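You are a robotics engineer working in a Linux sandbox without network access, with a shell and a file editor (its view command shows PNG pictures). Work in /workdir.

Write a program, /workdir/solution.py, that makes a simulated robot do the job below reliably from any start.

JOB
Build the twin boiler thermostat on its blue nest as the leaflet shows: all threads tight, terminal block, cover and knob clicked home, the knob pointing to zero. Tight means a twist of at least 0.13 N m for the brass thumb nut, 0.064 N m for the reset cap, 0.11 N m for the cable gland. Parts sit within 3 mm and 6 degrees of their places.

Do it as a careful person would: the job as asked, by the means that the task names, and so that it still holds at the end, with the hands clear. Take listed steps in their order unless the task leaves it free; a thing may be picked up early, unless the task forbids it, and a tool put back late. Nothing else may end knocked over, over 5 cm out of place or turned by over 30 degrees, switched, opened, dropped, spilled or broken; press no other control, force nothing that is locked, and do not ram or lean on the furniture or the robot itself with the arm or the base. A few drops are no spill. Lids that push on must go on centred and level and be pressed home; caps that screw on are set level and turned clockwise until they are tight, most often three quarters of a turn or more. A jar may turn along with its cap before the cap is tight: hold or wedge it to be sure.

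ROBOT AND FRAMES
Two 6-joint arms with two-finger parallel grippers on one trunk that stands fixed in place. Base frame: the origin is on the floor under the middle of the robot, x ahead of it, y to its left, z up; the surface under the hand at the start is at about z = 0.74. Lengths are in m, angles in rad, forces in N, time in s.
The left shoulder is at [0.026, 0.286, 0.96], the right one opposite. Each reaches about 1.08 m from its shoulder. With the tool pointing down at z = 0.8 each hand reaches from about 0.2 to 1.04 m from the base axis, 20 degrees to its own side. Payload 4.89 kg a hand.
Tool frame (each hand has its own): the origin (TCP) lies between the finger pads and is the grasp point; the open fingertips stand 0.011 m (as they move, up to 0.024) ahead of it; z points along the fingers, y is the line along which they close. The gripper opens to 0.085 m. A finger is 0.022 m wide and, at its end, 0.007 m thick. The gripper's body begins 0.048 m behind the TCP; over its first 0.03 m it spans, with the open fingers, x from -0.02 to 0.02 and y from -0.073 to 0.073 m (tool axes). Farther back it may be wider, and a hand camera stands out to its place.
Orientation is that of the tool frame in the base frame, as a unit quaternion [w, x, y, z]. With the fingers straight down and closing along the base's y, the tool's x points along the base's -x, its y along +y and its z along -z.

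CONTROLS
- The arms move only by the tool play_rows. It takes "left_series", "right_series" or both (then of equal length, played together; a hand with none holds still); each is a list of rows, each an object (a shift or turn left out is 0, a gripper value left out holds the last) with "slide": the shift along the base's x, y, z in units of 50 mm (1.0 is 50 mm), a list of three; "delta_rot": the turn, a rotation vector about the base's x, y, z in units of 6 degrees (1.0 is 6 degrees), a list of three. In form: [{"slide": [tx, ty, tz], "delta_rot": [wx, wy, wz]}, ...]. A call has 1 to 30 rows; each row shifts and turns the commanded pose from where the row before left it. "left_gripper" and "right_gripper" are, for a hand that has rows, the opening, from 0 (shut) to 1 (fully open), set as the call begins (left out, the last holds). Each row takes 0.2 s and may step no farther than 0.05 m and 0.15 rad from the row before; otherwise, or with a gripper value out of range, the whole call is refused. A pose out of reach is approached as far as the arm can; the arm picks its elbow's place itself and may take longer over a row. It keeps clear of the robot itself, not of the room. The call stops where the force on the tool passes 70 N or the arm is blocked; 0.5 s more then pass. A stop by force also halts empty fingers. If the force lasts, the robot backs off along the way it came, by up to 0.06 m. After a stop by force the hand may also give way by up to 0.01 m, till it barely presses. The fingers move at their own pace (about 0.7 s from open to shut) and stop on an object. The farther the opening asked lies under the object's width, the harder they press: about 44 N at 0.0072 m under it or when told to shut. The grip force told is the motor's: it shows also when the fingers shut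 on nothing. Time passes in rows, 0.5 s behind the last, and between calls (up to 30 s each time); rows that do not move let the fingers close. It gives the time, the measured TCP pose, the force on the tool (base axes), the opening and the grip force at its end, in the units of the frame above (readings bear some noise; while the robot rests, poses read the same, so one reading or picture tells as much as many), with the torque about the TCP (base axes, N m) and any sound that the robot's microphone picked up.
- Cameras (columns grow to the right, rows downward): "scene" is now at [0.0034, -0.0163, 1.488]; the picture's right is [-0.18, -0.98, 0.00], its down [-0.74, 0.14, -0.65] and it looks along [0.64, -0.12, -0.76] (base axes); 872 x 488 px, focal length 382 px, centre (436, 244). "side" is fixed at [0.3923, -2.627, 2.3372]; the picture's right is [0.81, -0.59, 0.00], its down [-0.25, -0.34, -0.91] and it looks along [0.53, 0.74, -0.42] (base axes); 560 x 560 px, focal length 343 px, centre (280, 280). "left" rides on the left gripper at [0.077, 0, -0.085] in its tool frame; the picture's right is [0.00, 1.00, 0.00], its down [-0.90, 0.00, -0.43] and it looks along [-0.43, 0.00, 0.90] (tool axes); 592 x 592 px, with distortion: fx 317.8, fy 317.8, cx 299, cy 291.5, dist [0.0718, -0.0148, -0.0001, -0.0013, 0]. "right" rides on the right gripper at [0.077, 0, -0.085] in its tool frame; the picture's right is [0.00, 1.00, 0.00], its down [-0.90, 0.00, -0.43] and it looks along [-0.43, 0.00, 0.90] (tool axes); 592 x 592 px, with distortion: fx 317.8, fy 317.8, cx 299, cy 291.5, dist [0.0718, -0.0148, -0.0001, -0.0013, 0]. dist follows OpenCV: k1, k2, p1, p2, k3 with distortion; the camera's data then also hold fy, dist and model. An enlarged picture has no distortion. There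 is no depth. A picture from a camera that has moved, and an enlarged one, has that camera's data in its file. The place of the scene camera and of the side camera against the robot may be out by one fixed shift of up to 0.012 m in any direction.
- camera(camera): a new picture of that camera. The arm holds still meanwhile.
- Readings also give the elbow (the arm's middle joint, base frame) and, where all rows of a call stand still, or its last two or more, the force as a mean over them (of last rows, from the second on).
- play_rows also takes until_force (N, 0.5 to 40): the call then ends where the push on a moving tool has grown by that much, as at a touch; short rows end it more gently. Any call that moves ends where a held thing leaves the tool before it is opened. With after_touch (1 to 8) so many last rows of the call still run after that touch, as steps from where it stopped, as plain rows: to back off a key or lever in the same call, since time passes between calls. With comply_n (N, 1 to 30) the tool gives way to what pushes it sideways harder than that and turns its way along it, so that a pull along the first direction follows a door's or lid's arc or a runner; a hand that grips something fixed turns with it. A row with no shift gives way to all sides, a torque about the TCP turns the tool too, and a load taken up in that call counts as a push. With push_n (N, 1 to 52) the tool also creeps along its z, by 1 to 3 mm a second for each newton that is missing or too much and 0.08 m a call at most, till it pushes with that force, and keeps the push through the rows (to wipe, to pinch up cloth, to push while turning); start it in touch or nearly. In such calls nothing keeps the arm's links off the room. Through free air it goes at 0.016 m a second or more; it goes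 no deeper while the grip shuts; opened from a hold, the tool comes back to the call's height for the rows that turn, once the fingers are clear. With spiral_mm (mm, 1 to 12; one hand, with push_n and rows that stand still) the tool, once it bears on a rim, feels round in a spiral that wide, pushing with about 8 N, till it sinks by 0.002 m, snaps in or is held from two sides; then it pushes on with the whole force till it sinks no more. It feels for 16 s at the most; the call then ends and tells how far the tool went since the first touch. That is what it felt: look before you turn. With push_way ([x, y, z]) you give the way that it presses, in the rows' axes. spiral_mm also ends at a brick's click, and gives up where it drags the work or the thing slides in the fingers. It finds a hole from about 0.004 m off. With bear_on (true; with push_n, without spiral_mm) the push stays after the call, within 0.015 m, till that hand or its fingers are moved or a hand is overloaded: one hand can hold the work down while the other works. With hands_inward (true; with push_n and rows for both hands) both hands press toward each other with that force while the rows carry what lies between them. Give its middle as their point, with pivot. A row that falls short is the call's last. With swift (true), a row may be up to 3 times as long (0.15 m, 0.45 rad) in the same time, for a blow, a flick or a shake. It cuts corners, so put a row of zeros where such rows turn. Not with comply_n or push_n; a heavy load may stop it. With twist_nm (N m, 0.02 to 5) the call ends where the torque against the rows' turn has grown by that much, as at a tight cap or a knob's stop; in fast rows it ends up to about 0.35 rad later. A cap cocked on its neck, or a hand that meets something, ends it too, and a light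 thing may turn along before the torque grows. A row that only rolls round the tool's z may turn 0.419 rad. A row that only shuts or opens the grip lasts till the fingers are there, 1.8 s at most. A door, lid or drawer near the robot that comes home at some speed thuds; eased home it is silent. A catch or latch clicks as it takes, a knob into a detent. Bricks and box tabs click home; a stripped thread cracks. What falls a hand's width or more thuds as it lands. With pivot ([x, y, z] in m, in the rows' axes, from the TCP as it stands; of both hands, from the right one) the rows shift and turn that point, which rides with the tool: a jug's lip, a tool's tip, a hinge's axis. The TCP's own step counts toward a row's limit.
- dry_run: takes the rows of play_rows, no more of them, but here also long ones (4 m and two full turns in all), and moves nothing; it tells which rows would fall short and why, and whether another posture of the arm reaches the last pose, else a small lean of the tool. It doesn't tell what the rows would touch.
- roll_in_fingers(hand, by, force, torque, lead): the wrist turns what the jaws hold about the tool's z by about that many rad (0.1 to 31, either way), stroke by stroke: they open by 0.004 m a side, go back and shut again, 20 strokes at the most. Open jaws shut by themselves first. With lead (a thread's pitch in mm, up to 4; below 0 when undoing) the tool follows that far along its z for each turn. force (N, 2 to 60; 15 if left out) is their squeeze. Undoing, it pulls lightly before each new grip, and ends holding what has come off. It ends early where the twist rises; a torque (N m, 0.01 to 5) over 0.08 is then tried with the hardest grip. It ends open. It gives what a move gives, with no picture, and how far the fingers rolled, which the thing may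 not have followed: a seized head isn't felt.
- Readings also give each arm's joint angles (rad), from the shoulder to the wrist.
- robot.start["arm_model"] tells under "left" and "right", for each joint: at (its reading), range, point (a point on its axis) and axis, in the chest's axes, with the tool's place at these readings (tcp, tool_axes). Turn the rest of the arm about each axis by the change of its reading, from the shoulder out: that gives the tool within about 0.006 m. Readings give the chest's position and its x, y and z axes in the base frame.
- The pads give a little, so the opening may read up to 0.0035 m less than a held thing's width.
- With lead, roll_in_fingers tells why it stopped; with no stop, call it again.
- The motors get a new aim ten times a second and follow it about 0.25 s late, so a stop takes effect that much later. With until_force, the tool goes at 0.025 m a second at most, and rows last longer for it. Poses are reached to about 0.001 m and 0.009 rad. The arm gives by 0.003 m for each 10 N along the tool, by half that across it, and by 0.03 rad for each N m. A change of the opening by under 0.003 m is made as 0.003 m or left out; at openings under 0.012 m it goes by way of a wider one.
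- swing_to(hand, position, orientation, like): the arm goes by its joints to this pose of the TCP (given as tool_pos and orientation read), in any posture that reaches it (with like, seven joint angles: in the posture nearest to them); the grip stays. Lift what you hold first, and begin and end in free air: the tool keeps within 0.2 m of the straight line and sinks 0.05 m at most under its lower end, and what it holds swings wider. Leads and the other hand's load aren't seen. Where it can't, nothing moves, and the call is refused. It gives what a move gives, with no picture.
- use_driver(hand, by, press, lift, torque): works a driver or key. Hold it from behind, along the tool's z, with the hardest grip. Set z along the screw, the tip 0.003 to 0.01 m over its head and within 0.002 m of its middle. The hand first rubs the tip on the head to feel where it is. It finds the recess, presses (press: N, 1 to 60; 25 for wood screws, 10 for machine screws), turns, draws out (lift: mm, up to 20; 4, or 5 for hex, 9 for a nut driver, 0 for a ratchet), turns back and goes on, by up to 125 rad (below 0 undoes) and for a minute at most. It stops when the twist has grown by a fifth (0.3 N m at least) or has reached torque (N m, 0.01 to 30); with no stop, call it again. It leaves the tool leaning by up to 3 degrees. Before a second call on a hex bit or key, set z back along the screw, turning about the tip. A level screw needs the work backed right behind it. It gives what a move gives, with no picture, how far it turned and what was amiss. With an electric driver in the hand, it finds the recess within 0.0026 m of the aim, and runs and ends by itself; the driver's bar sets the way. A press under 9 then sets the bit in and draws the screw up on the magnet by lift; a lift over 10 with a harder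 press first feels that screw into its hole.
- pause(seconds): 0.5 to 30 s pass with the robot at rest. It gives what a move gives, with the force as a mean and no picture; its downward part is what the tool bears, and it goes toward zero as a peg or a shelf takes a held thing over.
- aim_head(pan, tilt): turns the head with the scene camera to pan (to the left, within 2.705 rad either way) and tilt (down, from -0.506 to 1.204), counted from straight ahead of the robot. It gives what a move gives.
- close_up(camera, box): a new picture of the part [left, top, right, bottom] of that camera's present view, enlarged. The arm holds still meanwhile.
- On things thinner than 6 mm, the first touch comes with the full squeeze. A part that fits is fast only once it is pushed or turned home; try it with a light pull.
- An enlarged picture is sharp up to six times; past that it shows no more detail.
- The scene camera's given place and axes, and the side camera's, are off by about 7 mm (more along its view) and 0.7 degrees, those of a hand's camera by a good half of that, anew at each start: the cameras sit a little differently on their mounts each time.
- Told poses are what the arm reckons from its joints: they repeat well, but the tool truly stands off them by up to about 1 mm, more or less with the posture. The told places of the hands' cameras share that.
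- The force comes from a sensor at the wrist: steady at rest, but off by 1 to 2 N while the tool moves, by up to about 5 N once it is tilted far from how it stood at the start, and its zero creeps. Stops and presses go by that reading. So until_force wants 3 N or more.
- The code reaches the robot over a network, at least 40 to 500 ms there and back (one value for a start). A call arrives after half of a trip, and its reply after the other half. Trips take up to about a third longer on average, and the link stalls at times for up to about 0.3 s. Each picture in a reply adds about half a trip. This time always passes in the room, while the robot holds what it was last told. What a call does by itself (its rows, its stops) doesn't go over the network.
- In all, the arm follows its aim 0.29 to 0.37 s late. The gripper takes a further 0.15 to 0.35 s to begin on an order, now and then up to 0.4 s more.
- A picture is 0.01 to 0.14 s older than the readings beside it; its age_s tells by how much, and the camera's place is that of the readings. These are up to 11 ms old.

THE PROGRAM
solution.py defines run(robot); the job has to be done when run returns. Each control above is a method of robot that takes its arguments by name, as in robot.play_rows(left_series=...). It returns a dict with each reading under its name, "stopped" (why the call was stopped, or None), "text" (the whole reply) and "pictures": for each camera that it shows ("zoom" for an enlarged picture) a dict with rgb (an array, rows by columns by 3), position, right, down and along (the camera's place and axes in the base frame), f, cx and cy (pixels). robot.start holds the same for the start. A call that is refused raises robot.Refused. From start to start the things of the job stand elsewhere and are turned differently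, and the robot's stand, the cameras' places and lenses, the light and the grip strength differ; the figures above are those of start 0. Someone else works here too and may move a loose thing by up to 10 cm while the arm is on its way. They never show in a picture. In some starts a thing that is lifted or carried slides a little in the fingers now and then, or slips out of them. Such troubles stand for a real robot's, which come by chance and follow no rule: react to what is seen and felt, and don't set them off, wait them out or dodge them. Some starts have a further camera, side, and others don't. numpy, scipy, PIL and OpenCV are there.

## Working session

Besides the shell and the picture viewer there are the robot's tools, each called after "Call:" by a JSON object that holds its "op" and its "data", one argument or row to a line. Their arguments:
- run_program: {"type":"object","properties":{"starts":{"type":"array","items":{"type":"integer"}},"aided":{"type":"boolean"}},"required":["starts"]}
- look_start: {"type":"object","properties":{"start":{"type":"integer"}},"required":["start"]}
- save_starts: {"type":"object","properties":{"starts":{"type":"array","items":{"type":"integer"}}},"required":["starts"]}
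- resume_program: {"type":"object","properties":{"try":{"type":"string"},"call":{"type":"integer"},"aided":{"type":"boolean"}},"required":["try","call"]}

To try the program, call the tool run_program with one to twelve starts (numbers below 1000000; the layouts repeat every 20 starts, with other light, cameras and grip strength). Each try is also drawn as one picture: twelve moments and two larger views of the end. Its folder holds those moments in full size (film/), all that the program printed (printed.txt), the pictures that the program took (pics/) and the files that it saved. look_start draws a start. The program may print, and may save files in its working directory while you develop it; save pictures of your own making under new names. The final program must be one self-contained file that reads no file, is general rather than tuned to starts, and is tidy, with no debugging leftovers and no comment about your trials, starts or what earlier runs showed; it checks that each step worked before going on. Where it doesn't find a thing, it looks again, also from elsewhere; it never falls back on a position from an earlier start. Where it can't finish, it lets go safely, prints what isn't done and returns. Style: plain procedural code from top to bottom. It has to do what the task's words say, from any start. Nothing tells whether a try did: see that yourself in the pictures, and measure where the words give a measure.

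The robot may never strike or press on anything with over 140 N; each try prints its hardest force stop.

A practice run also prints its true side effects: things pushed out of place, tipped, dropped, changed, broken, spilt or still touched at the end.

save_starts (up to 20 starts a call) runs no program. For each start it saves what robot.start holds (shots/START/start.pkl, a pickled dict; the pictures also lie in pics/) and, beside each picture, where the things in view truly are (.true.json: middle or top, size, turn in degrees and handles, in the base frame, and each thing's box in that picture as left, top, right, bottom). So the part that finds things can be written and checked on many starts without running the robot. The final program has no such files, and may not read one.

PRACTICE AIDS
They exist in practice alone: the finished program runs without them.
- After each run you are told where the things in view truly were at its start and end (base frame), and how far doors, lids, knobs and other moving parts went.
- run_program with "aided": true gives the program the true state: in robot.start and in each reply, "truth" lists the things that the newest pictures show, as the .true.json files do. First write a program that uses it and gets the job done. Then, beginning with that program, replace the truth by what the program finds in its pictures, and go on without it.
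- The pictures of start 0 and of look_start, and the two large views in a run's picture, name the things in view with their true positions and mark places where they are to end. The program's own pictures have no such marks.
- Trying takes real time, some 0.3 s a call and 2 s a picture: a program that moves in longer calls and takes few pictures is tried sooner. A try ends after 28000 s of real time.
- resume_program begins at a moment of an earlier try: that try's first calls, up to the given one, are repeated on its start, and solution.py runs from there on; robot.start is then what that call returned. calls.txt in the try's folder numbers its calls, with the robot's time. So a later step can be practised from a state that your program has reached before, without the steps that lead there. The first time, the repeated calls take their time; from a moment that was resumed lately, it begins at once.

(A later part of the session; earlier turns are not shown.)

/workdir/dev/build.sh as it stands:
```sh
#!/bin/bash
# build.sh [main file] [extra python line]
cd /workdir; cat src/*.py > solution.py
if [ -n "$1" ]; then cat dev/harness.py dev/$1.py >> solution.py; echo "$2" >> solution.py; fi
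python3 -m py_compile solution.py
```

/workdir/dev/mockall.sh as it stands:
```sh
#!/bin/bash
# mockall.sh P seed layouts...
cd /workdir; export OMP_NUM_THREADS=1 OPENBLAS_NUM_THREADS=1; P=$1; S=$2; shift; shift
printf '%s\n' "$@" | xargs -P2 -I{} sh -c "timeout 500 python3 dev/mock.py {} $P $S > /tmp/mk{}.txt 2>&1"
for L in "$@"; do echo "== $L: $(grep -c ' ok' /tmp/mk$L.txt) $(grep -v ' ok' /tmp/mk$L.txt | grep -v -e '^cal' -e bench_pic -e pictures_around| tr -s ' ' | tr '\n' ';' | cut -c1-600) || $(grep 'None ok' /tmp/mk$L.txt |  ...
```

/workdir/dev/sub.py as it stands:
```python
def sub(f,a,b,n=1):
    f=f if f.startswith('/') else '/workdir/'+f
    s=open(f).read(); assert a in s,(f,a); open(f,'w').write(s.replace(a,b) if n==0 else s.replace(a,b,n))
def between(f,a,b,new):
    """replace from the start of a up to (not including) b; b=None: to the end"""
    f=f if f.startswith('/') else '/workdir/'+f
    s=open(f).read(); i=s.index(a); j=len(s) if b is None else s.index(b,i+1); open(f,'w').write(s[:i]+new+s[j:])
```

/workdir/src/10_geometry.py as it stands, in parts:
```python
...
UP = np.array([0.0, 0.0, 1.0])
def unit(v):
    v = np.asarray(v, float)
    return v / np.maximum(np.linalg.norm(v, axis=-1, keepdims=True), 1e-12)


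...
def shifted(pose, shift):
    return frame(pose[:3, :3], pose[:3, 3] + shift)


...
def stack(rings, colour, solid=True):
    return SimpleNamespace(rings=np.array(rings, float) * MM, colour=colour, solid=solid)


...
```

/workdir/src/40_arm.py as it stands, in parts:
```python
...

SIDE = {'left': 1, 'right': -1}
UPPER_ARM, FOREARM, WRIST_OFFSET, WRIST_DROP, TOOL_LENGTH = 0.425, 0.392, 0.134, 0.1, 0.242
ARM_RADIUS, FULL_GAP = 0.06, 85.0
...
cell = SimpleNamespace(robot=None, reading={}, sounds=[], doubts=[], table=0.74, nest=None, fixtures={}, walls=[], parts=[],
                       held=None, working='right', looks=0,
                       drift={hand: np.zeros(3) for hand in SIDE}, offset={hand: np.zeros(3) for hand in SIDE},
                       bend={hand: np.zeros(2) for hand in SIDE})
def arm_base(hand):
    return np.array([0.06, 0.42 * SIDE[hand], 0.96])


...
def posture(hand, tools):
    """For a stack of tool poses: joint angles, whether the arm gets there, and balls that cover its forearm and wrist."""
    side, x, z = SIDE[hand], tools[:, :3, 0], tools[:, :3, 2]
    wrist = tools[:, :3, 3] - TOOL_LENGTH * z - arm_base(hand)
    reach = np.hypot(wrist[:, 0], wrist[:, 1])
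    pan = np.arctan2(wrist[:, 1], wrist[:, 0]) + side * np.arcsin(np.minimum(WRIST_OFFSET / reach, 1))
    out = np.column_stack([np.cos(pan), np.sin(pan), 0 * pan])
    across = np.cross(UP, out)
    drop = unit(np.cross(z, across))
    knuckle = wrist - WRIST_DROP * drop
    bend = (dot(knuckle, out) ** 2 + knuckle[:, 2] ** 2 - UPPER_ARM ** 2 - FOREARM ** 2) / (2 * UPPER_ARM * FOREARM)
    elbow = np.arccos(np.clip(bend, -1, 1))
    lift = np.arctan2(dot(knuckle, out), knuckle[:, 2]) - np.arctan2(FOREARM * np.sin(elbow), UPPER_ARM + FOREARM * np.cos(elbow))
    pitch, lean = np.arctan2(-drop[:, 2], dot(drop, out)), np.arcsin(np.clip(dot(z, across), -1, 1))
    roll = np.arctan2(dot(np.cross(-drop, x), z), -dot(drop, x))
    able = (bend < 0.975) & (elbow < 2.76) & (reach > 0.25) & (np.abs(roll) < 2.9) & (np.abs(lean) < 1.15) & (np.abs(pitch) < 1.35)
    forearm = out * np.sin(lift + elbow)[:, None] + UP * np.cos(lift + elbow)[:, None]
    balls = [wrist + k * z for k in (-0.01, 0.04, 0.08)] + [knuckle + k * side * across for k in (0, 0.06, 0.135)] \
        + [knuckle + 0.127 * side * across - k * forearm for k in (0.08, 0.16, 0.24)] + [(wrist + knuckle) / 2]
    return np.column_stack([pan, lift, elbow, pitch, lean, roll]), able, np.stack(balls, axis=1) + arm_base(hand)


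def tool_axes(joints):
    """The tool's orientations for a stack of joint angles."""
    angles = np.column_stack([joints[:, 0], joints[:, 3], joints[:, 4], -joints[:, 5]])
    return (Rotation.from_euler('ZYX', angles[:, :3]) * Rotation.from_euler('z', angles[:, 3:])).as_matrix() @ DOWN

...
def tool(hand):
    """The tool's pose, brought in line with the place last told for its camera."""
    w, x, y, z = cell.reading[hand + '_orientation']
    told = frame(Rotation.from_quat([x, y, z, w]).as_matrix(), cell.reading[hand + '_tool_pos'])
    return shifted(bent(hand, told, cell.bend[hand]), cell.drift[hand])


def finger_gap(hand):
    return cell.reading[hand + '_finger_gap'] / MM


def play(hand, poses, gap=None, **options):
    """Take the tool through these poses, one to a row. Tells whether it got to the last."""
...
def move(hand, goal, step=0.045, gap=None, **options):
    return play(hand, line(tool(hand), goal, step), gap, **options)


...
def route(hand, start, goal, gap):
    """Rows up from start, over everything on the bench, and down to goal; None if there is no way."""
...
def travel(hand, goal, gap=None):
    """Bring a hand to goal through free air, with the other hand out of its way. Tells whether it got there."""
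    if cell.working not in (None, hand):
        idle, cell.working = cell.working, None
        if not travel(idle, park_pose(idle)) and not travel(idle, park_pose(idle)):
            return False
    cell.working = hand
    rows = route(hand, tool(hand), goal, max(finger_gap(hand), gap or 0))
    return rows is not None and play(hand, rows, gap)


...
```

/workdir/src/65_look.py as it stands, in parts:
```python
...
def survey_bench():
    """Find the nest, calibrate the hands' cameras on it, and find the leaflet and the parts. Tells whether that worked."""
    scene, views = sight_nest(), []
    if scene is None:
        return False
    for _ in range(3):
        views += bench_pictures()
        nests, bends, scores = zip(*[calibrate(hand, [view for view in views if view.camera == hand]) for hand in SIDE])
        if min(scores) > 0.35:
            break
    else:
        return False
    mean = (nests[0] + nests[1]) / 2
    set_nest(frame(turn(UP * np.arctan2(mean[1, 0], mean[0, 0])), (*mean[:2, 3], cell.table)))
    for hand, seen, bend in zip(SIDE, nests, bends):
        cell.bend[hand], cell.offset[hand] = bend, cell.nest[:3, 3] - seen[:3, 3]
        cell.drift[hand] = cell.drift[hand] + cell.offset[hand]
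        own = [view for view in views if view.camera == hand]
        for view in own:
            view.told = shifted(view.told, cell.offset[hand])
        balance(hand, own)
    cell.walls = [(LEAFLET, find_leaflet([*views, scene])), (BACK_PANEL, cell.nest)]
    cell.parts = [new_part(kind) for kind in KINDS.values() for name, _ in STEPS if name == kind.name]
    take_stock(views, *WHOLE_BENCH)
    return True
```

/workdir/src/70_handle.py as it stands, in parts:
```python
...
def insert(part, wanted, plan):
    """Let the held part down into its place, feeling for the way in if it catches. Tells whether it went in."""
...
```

```bash
cd /workdir; export OMP_NUM_THREADS=1 OPENBLAS_NUM_THREADS=1
python3 - <<'E'
import sys; sys.path.insert(0,'dev')
from sub import sub
sub('src/40_arm.py',"""    able = (bend < 0.975) & (elbow < 2.76) & (reach > 0.25) & (np.abs(roll) < 2.9) & (np.abs(lean) < 1.15) & (np.abs(pitch) < 1.35)
    forearm = out * np.sin(lift + elbow)[:, None] + UP * np.cos(lift + elbow)[:, None]
    balls = [wrist + k * z for k in (-0.01, 0.04, 0.08)] + [knuckle + k * side * across for k in (0, 0.06, 0.135)] \\
        + [knuckle + 0.127 * side * across - k * forearm for k in (0.08, 0.16, 0.24)] + [(wrist + knuckle) / 2]
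    return np.column_stack([pan, lift, elbow, pitch, lean, roll]), able, np.stack(balls, axis=1) + arm_base(hand)
""","""    forearm = out * np.sin(lift + elbow)[:, None] + UP * np.cos(lift + elbow)[:, None]
    balls = [wrist + k * z for k in (-0.01, 0.04, 0.08)] + [knuckle + k * side * across for k in (0, 0.06, 0.135)] \\
        + [knuckle + 0.127 * side * across - k * forearm for k in (0.08, 0.16, 0.24)] + [(wrist + knuckle) / 2]
    balls = np.stack(balls, axis=1) + arm_base(hand)
    able = (bend < 0.975) & (elbow < 2.76) & (reach > 0.25) & (np.abs(roll) < 2.9) & (np.abs(pitch) < 1.35) \\
        & (-1.15 < side * lean) & (side * lean < 0.95)
    for place, room in ((arm_base(OTHER[hand]), 0.32), (np.zeros(3), 0.19)):
        able &= np.linalg.norm((balls - place)[..., :2], axis=2).min(axis=1) > room
    return np.column_stack([pan, lift, elbow, pitch, lean, roll]), able, balls
""")
sub('src/40_arm.py',"SIDE = {'left': 1, 'right': -1}\n","SIDE, OTHER = {'left': 1, 'right': -1}, {'left': 'right', 'right': 'left'}\n")
sub('src/40_arm.py',"""    rows = route(hand, tool(hand), goal, max(finger_gap(hand), gap or 0))
    return rows is not None and play(hand, rows, gap)
""","""    for _ in range(3):
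        rows = route(hand, tool(hand), goal, max(finger_gap(hand), gap or 0))
        if rows is None or play(hand, rows, gap):
            return rows is not None
        if cell.reading['stopped'] or 'would meet' not in cell.reading['text']:
            break
        away = unit((tool(hand)[:3, 3] - arm_base(OTHER[hand])) * [1, 1, 0])
        move(hand, shifted(tool(hand), 0.06 * away + 0.04 * UP), 0.01, until_force=6)
    return False
""")
E
cat dev/harness.py
```

```text
# ================================================================ DEV HARNESS
import os, sys, pickle, time, glob
sys.path.insert(0,'/workdir/dev')
np.set_printoptions(precision=2,suppress=True,linewidth=170)
_src=open('/workdir/dev/env.py').read(); exec(_src[_src.index('def overlay'):_src.index('def rectify')])
H=SimpleNamespace(cmd={},n=0,t=0,log=open('log.txt','w'),pic=0,start=int(os.getcwd().split('start')[-1].split('_')[0]),t0=time.time(),last=None)
os.makedirs('ov',exist_ok=True); os.makedirs('vw',exist_ok=True)
_print=print
def print(*a,**k):
    _print(*a,**k); _print(*a,file=H.log,flush=True)
def log(*a): _print(*a,file=H.log,flush=True)
_order=order
def order(name,**a):
    hh=a.get('hand') or a.get('camera') or ('left' if 'left_series' in a else 'right')
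    raw=lambda:frame(Rotation.from_quat(np.roll(cell.reading[hh+'_orientation'],-1)).as_matrix(),cell.reading[hh+'_tool_pos'])
    if hh in SIDE and hh not in H.cmd: H.cmd[hh]=raw()
    r=_order(name,**a); err=''
    if hh in SIDE:
        for row in a.get(hh+'_series',[]): H.cmd[hh]=frame(turn(np.radians(6*np.array(row.get('delta_rot',[0,0,0.]))))@H.cmd[hh][:3,:3],H.cmd[hh][:3,3]+.05*np.array(row.get('slide',[0,0,0.])))
        err=f"e{(raw()-H.cmd[hh])[:3,3]*1000}{np.degrees(rotvec(raw()[:3,:3]@H.cmd[hh][:3,:3].T))}"
        if r['stopped'] or 'push_n' in a or name=='roll_in_fingers' or np.linalg.norm((raw()-H.cmd[hh])[:3,3])>.005: H.cmd[hh]=raw(); err+='!'
        if name=='close_up': log('      pic',err)
    H.n+=1; H.t=r.get('t',H.t); H.last=r
    if name!='close_up':
        h=a.get('hand') or ('left' if 'left_series' in a else 'right')
        rest={k:(len(v) if k.endswith('series') else round(v,3) if isinstance(v,float) else v) for k,v in a.items()}
        extra={k:v for k,v in r.items() if not k.startswith(('left','right','chest','head','pictures','text','truth')) and k!='t' and v}
        p=apply(inverse(cell.nest),tool(h)[:3,3])*1000 if cell.nest is not None else 0
        log(f"    #{H.n} {H.t:.1f} {name} {rest} -> {p} F{np.array(r[h+'_ft_force']).round(1)} Tz{r[h+'_wrist_torque'][2]:.3f} gap{finger_gap(h):.1f} g{r[h+'_gripper_force']:.0f} {err}",{k:str(v)[:90] for k,v in extra.items()} or '')
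        if name!='play_rows' or 'push_n' in a or 'twist_nm' in a or 'ound' in r['text'] or ('!' in err and not r['stopped']): log('       |',' / '.join(l for l in r['text'].split('\n') if not l.startswith(('left_','right_','chest','head','t:','truth')))[:700])
    return r
MODELS={id(k.model):n for n,k in KINDS.items()}; MODELS.update({id(m):n for n,(m,_) in FIXTURES.items()})
def delta(new,old,model):
    d=(apply(new,model.middle)-apply(old,model.middle))*1000; return f"d{d} r{np.degrees(rotvec(new[:3,:3]@old[:3,:3].T))}"
def snap(tag,view,items,others=()):
    im=overlay(view,items,None,420,others,k=1,rad=9); cv2.putText(im,f'{H.n} {tag}',(3,14),0,.5,(0,255,255),1,cv2.LINE_AA)
    H.pic+=1; cv2.imwrite(f'ov/{H.n:04d}_{H.pic:04d}_{tag.split()[0]}.jpg',im,[cv2.IMWRITE_JPEG_QUALITY,85])
def dump(tag,**kw):
    def enc(x):
        if isinstance(x,SimpleNamespace) and hasattr(x,'rgb'):
            return dict(view=1,png=cv2.imencode('.jpg',x.rgb[...,::-1],[cv2.IMWRITE_JPEG_QUALITY,97,cv2.IMWRITE_JPEG_SAMPLING_FACTOR,cv2.IMWRITE_JPEG_SAMPLING_FACTOR_444])[1],f=x.f,centre=x.centre,told=x.told,camera=x.camera,blockers=enc(x.blockers),tool=getattr(x,'tool',None),gap=finger_gap(x.camera) if x.camera in SIDE else 0)
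        if isinstance(x,SimpleNamespace) and hasattr(x,'slabs'): return ('model',MODELS.get(id(x),'leaflet' if x is LEAFLET else 'panel' if x is BACK_PANEL else 'room' if x is LEAFLET_ROOM else 'gripper'))
        if isinstance(x,(list,tuple)): return [enc(y) for y in x]
        return x
    pickle.dump(dict({k:enc(v) for k,v in kw.items()},mount=dict(MOUNT_ERROR),cream=dict(CREAM),nest=cell.nest),open(f'vw/{H.n:04d}_{H.pic:04d}_{tag}.pkl','wb'))
def where(kind,pose):
    q=inverse(cell.nest)@pose; return f"{(apply(q,kind.model.middle)*1000).round(0)} up{q[2,:3].round(2)}"
def stamp(): return f"[{H.n} t{H.t:.0f} r{time.time()-H.t0:.0f}]"
def wrap():
    def deco(g):
        name=g.__name__[2:]; f=globals()[name]
        def w(*a,**k): return g(f,*a,**k)
        globals()[name]=w
    return deco
def caller(k=3): return sys._getframe(k).f_code.co_name
def parts_state(): return [{**{k:v for k,v in vars(p).items() if k!='trace'},'kind':p.kind.name} for p in cell.parts]
H.quiet=False
@wrap()
def w_refit(f,kind,pose,views,reach,spread,others=()):
    new,s=f(kind,pose,views,reach,spread,others); ride=views[-1].told is CAMERA_MOUNT
    log(f"      fit {kind.name}{' in hand' if ride else ''} v{len(views)} {delta(new,pose,kind.model)} s{s:.2f}"+(f" at {apply(new,kind.model.middle)*1000}" if ride else ''))
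    if not H.quiet:
        snap(f"{kind.name}{' hand' if ride else ''} {s:.2f}",views[-1],[(kind.model,new)],others); dump(kind.name,views=views,pose=pose,new=new,others=others,ride=ride)
    return new,s
@wrap()
def w_fit_group(f,things,pivot,views,reach,spread,others=()):
    m,s=f(things,pivot,views,reach,spread,others)
    if caller()!='fit_pose':
        log(f"      group v{len(views)} d{(apply(m,pivot[:3,3])-pivot[:3,3])*1000} r{np.degrees(rotvec(m[:3,:3]))} s{s:.2f}")
        snap(f'group {s:.2f}',views[-1],[(a,m@b) for a,b in things]); dump('group',views=views,things=things,pivot=pivot,motion=m)
    elif caller(4)=='look_in_hand': H.scores.append(s)
    return m,s
@wrap()
def w_picture_in_hand(f,part):
    H.view=f(part); return H.view
@wrap()
def w_look_in_hand(f,part):
    H.scores=[]; old,trace=part.in_hand,part.trace; H.view=None; s=f(part); pads=at(z=fingertip(part.width)-3); sh=(part.in_hand@inverse(old)@pads-pads)[:3,3]/MM
    msg=f"      in hand {part.kind.name} {s} scores {np.array(H.scores)} pads{sh} r{np.degrees(rotvec(part.in_hand[:3,:3]@old[:3,:3].T))} n{len(trace.points)}{'' if trace is not part.kind.model else ' MODEL'} gap{finger_gap(part.hand):.1f}"
    (print if not s or old is not part.in_hand else log)(msg)
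    if H.view is not None: snap(f'trace {part.kind.name} {s}',H.view,[(trace,part.in_hand)]); dump('trace',views=[H.view],kind=part.kind.name,old=old,new=part.in_hand,width=part.width)
    return s
@wrap()
def w_plan_push(f,part,things):
    m=f(part,things); print(' ',stamp(),'PUSH',part.kind.name,where(part.kind,part.pose),m and (m.hand,m.start[:3,2].round(2),(cell.nest[:3,:3].T@m.shift*1000).round())); return m
@wrap()
def w_travel(f,hand,goal,gap=None):
    n=H.n; r=f(hand,goal,gap)
    if not r: print('      travel failed',hand,caller(3),H.n-n,'calls',H.last and H.n>n and (H.last['stopped'] or H.last['text'][:160]))
    return r
@wrap()
def w_plan_move(f,part,goals,things):
    t=time.time(); m=f(part,goals,things)
    tl=lambda T:f"{np.degrees(np.arccos(min(1,-T[2,2]))):.0f}"
    if m is None: print(' ',stamp(),'NO PLAN',part.kind.name,where(part.kind,part.pose),f'{time.time()-t:.0f}s'); dump('noplan',parts=parts_state(),leaflet=cell.walls[0][1],index=[p is part for p in cell.parts].index(True))
    else: print(f"  {stamp()} {part.kind.name} {where(part.kind,part.pose)} {m.hand} w{m.width:.0f} z{apply(inverse(part.pose)@m.take,[0,0,fingertip(m.width)*MM])[2]*1000:.1f} {tl(m.take)}>{tl(m.wanted@inverse(part.pose)@m.take)} way{m.way[2]:.1f} to {'SEAT' if m.target.seat else m.target.base or where(part.kind,m.target.pose)} {time.time()-t:.0f}s")
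    return m
@wrap()
def w_take(f,part,plan):
    r=f(part,plan)
    if not r: print('   ',stamp(),'TAKE FAILED',part.kind.name,'lost' if part.pose is None else 'held' if cell.held else 'replan')
    return r
@wrap()
def w_put(f,part,plan):
    r=f(part,plan)
    if not r: print('   ',stamp(),'PUT FAILED',part.kind.name,'lost' if part.pose is None else 'held' if cell.held else 'down')
    return r
@wrap()
def w_height_over(f,part,wanted):
    h=f(part,wanted); H.heights.append(round(h,2)); return h
@wrap()
def w_insert(f,part,wanted,plan):
    H.heights=[]; n=H.n; r=f(part,wanted,plan); off=(tool(part.hand)@part.in_hand-wanted)[:2,3]*1000
    (log if r and H.n-n<2 and not plan.target.seat else print)(f"      insert {part.kind.name} {r} h{list(dict.fromkeys(map(float,H.heights)))} off{off} calls{H.n-n}"); return r
@wrap()
def w_tighten(f,part,place,least):
    n=H.n; r=f(part,place,least); print(f"      tighten {part.kind.name} {r:.3f} calls{H.n-n}"); return r
@wrap()
def w_spin(f,hand,by,rest=0,**k):
    r=f(hand,by,rest,**k)
    if 'twist_nm' in k: H.turned=getattr(H,'turned',0)+r
    return r
@wrap()
def w_screw_down(f,part):
    H.turned=0; r=f(part); print(f"      screw {part.kind.name} {r} turned {H.turned:.2f}"); return r
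@wrap()
def w_stayed(f,part,wanted,exactly):
    r=f(part,wanted,exactly); (log if r else print)(f"      stayed {part.kind.name} {r}",delta(part.pose,wanted,part.kind.model) if r else '',[s for s in cell.sounds if s]); return r
@wrap()
def w_search(f,kind,views,low,high,known,anyhow=False):
    t=time.time(); r=f(kind,views,low,high,known,anyhow)
    (log if r and not H.surveyed and r.edges>.5 else print)(f"      search {kind.name}{' anyhow' if anyhow else ''} {time.time()-t:.0f}s",f"e{r.edges:.2f} c{r.colours:.2f} {where(kind,r.pose)}" if r else None)
    if r:
        m=kind.model; v=max(views_of(m,r.pose,views),key=lambda v:len(sampled_skin(v,m,r.pose,known)[0])/len(m.skin)+share_in_view(v,m,r.pose))
        H.pic+=1; cv2.imwrite(f'ov/{H.n:04d}_{H.pic:04d}_search.jpg',overlay(v,[(m,r.pose)],1.3,420,known,rad=9),[cv2.IMWRITE_JPEG_QUALITY,85])
    return r
H.surveyed=False
@wrap()
def w_take_stock(f,views,low,high,wanted=None):
    dump('stock',views=views,low=low,high=high,parts=parts_state(),leaflet=cell.walls[0][1],wanted=wanted and wanted.kind.name,offset=dict(cell.offset))
    before=[p.pose for p in cell.parts]; H.quiet=True; f(views,low,high,wanted); H.quiet=False
    for p,b in zip(cell.parts,before):
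        if b is not None and (p.pose is None or apart(p.kind,p.pose,b)>2*MM): print('      stock:',p.kind.name,'was',where(p.kind,b),'now',p.pose is not None and where(p.kind,p.pose))
@wrap()
def w_look_for(f,part):
    print('   ',stamp(),'LOOK FOR',part.kind.name,part.last is not None and where(part.kind,part.last),'tumbled'*part.tumbled); f(part)
    print('   ',stamp(),'->',part.pose is not None and where(part.kind,part.pose))
@wrap()
def w_set_aside(f,part):
    print('   ',stamp(),'SET ASIDE',part.kind.name,f'gap{finger_gap(part.hand):.1f}'); f(part)
@wrap()
def w_press_on(f,part,place):
    print('   ',stamp(),'PRESS ON',part.kind.name); f(part,place)
@wrap()
def w_calibrate(f,hand,views):
    r=f(hand,views); print('calibrate',hand,len(views),f'{r[2]:.2f}',np.degrees(r[1]),MOUNT_ERROR[hand][:3,3]*1000,np.degrees(rotvec(MOUNT_ERROR[hand][:3,:3]))); return r
@wrap()
def w_next_move(f,parts,seat):
    checkpoint()
    if H.t>H.limit or os.path.exists('/workdir/STOP'): raise SystemExit('time guard')
    return f(parts,seat)
H.limit=2600
def checkpoint():
    st={k:v for k,v in vars(cell).items() if k not in('robot','parts','walls','fixtures','reading')}
    st['parts']=parts_state(); st['leaflet']=cell.walls[0][1]
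    os.makedirs('/workdir/keep/ck',exist_ok=True); pickle.dump((st,dict(MOUNT_ERROR),dict(CREAM),H.n),open(f'/workdir/keep/ck/{H.start}_{H.t:.2f}.pkl','wb'))
    log(f'CHECKPOINT call {H.n} t {H.t:.2f}')
def restore(robot):
    H.t=robot.start['t']
    if H.t==0: return False
    f=min(glob.glob(f'/workdir/keep/ck/{H.start}_*.pkl'),key=lambda f:abs(float(f.split('_')[-1][:-4])-H.t)); print('restore',f,H.t)
    st,m,c,H.n=pickle.load(open(f,'rb')); MOUNT_ERROR.update(m); CREAM.update(c); lf=st.pop('leaflet'); parts=st.pop('parts'); vars(cell).update(st); set_nest(cell.nest)
    cell.walls=[(LEAFLET,lf),(BACK_PANEL,cell.nest)]; cell.parts=[SimpleNamespace(**{**vars(new_part(None)),**p,'kind':KINDS[p['kind']]}) for p in parts]
    return True
def rss():
    import resource; return resource.getrusage(resource.RUSAGE_SELF).ru_maxrss//1024
@wrap()
def w_survey_bench(f):
    r=restore(cell.robot) or f(); H.skip=sum(p.seated for p in cell.parts); H.surveyed=True
    print(stamp(),'surveyed',r,'missing',[p.kind.name for p in cell.parts if p.pose is None],'rss',rss(),'nest',cell.nest[:3,3],np.degrees(rotvec(cell.nest[:3,:3]))[2].round(1)); return r
@wrap()
def w_build_in(f,kind,seat):
    if H.skip: H.skip-=1; return True
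    for _ in range(2):
        try: return f(kind,seat)
        except Exception:
            import traceback; print('EXCEPTION',traceback.format_exc())
            if cell.held is not None: set_aside(cell.held)
    return False
@wrap()
def w_run(f,robot):
    try: f(robot)
    except SystemExit as e: print('ABORT',e)
    print(stamp(),'end rss',rss())
# ---- practice drops
import random
H.chaos={}; H.doom=None; H.rng=random.Random(H.start); H.only=None
_take2=take
def take(part,plan):
    p=H.chaos.get(H.start,0); H.doom=None
    if isinstance(p,dict): p=p.get(part.kind.name,0)
    if H.rng.random()<p*0.4**getattr(part,'doomed',0): H.doom=H.rng.randrange(3,34)
    return _take2(part,plan)
@wrap()
def w_play(f,hand,poses,gap=None,**options):
    p=cell.held
    if p is not None and H.doom is not None and not options and gap is None and sys._getframe(2).f_code.co_name in('withdraw','travel'):
        poses=list(poses); H.doom-=len(poses)
        if H.doom<0:
            k=len(poses)+H.doom; H.doom=None; p.doomed=getattr(p,'doomed',0)+1
            if k>0 and not f(hand,poses[:k]): return False
            print('   ',stamp(),'PRACTICE DROP',p.kind.name,where(p.kind,tool(hand)@p.in_hand))
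            f(hand,[tool(hand)],p.width+7); f(hand,[tool(hand)],0); return False
    return f(hand,poses,gap,**options)
```

```bash
cd /workdir; export OMP_NUM_THREADS=1 OPENBLAS_NUM_THREADS=1; ls keep/survey | tr '\n' ' '; timeout 570 dev/mockall.sh 0 0 14 12 19 10 17 2>&1 | tail -12
```

```text
0.pkl 1.pkl 12.pkl 16.pkl 2.pkl 3.pkl 4.pkl 5.pkl 6.pkl 7.pkl 8.pkl 9.pkl cal0.pkl cal1.pkl cal12.pkl cal16.pkl cal2.pkl cal3.pkl cal4.pkl cal5.pkl cal6.pkl cal7.pkl cal8.pkl cal9.pkl found0.pkl found1.pkl found12.pkl found16.pkl found2.pkl found3.pkl found4.pkl found5.pkl found6.pkl found7.pkl found8.pkl found9.pkl state10.pkl state11.pkl state13.pkl state14.pkl state17.pkl state18.pkl state19.pkl state7.pkl state8.pkl == 14: 26  dump /tmp/noplan14_261.pkl; look_for blade ;The thermostat is built.;rss 170; || sensor cover cover  [639 t949 r59] knob right -> nest ok
== 12: 27 The thermostat is built.;rss 169; || sensor cover cover gland  [632 t932 r63] knob right -> nest ok
== 19: 26  move_away sensor ; dump /tmp/noplan19_53.pkl;The thermostat is built.;rss 171; || terminal cover cover  [631 t959 r62] knob right -> nest ok
== 10: 27  move_away bridge ; dump /tmp/noplan10_53.pkl;The thermostat is built.;rss 170; || bridge pin cover cover  [648 t1006 r74] knob right -> nest ok
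== 17: 26 The thermostat is built.;rss 169; || sensor cover cover  [627 t942 r60] knob right -> nest ok
```

```bash
cd /workdir; rm -f STOP; dev/build.sh none 'H.limit=800 if H.start==66 else 2600'
```

```text
(no output)
```

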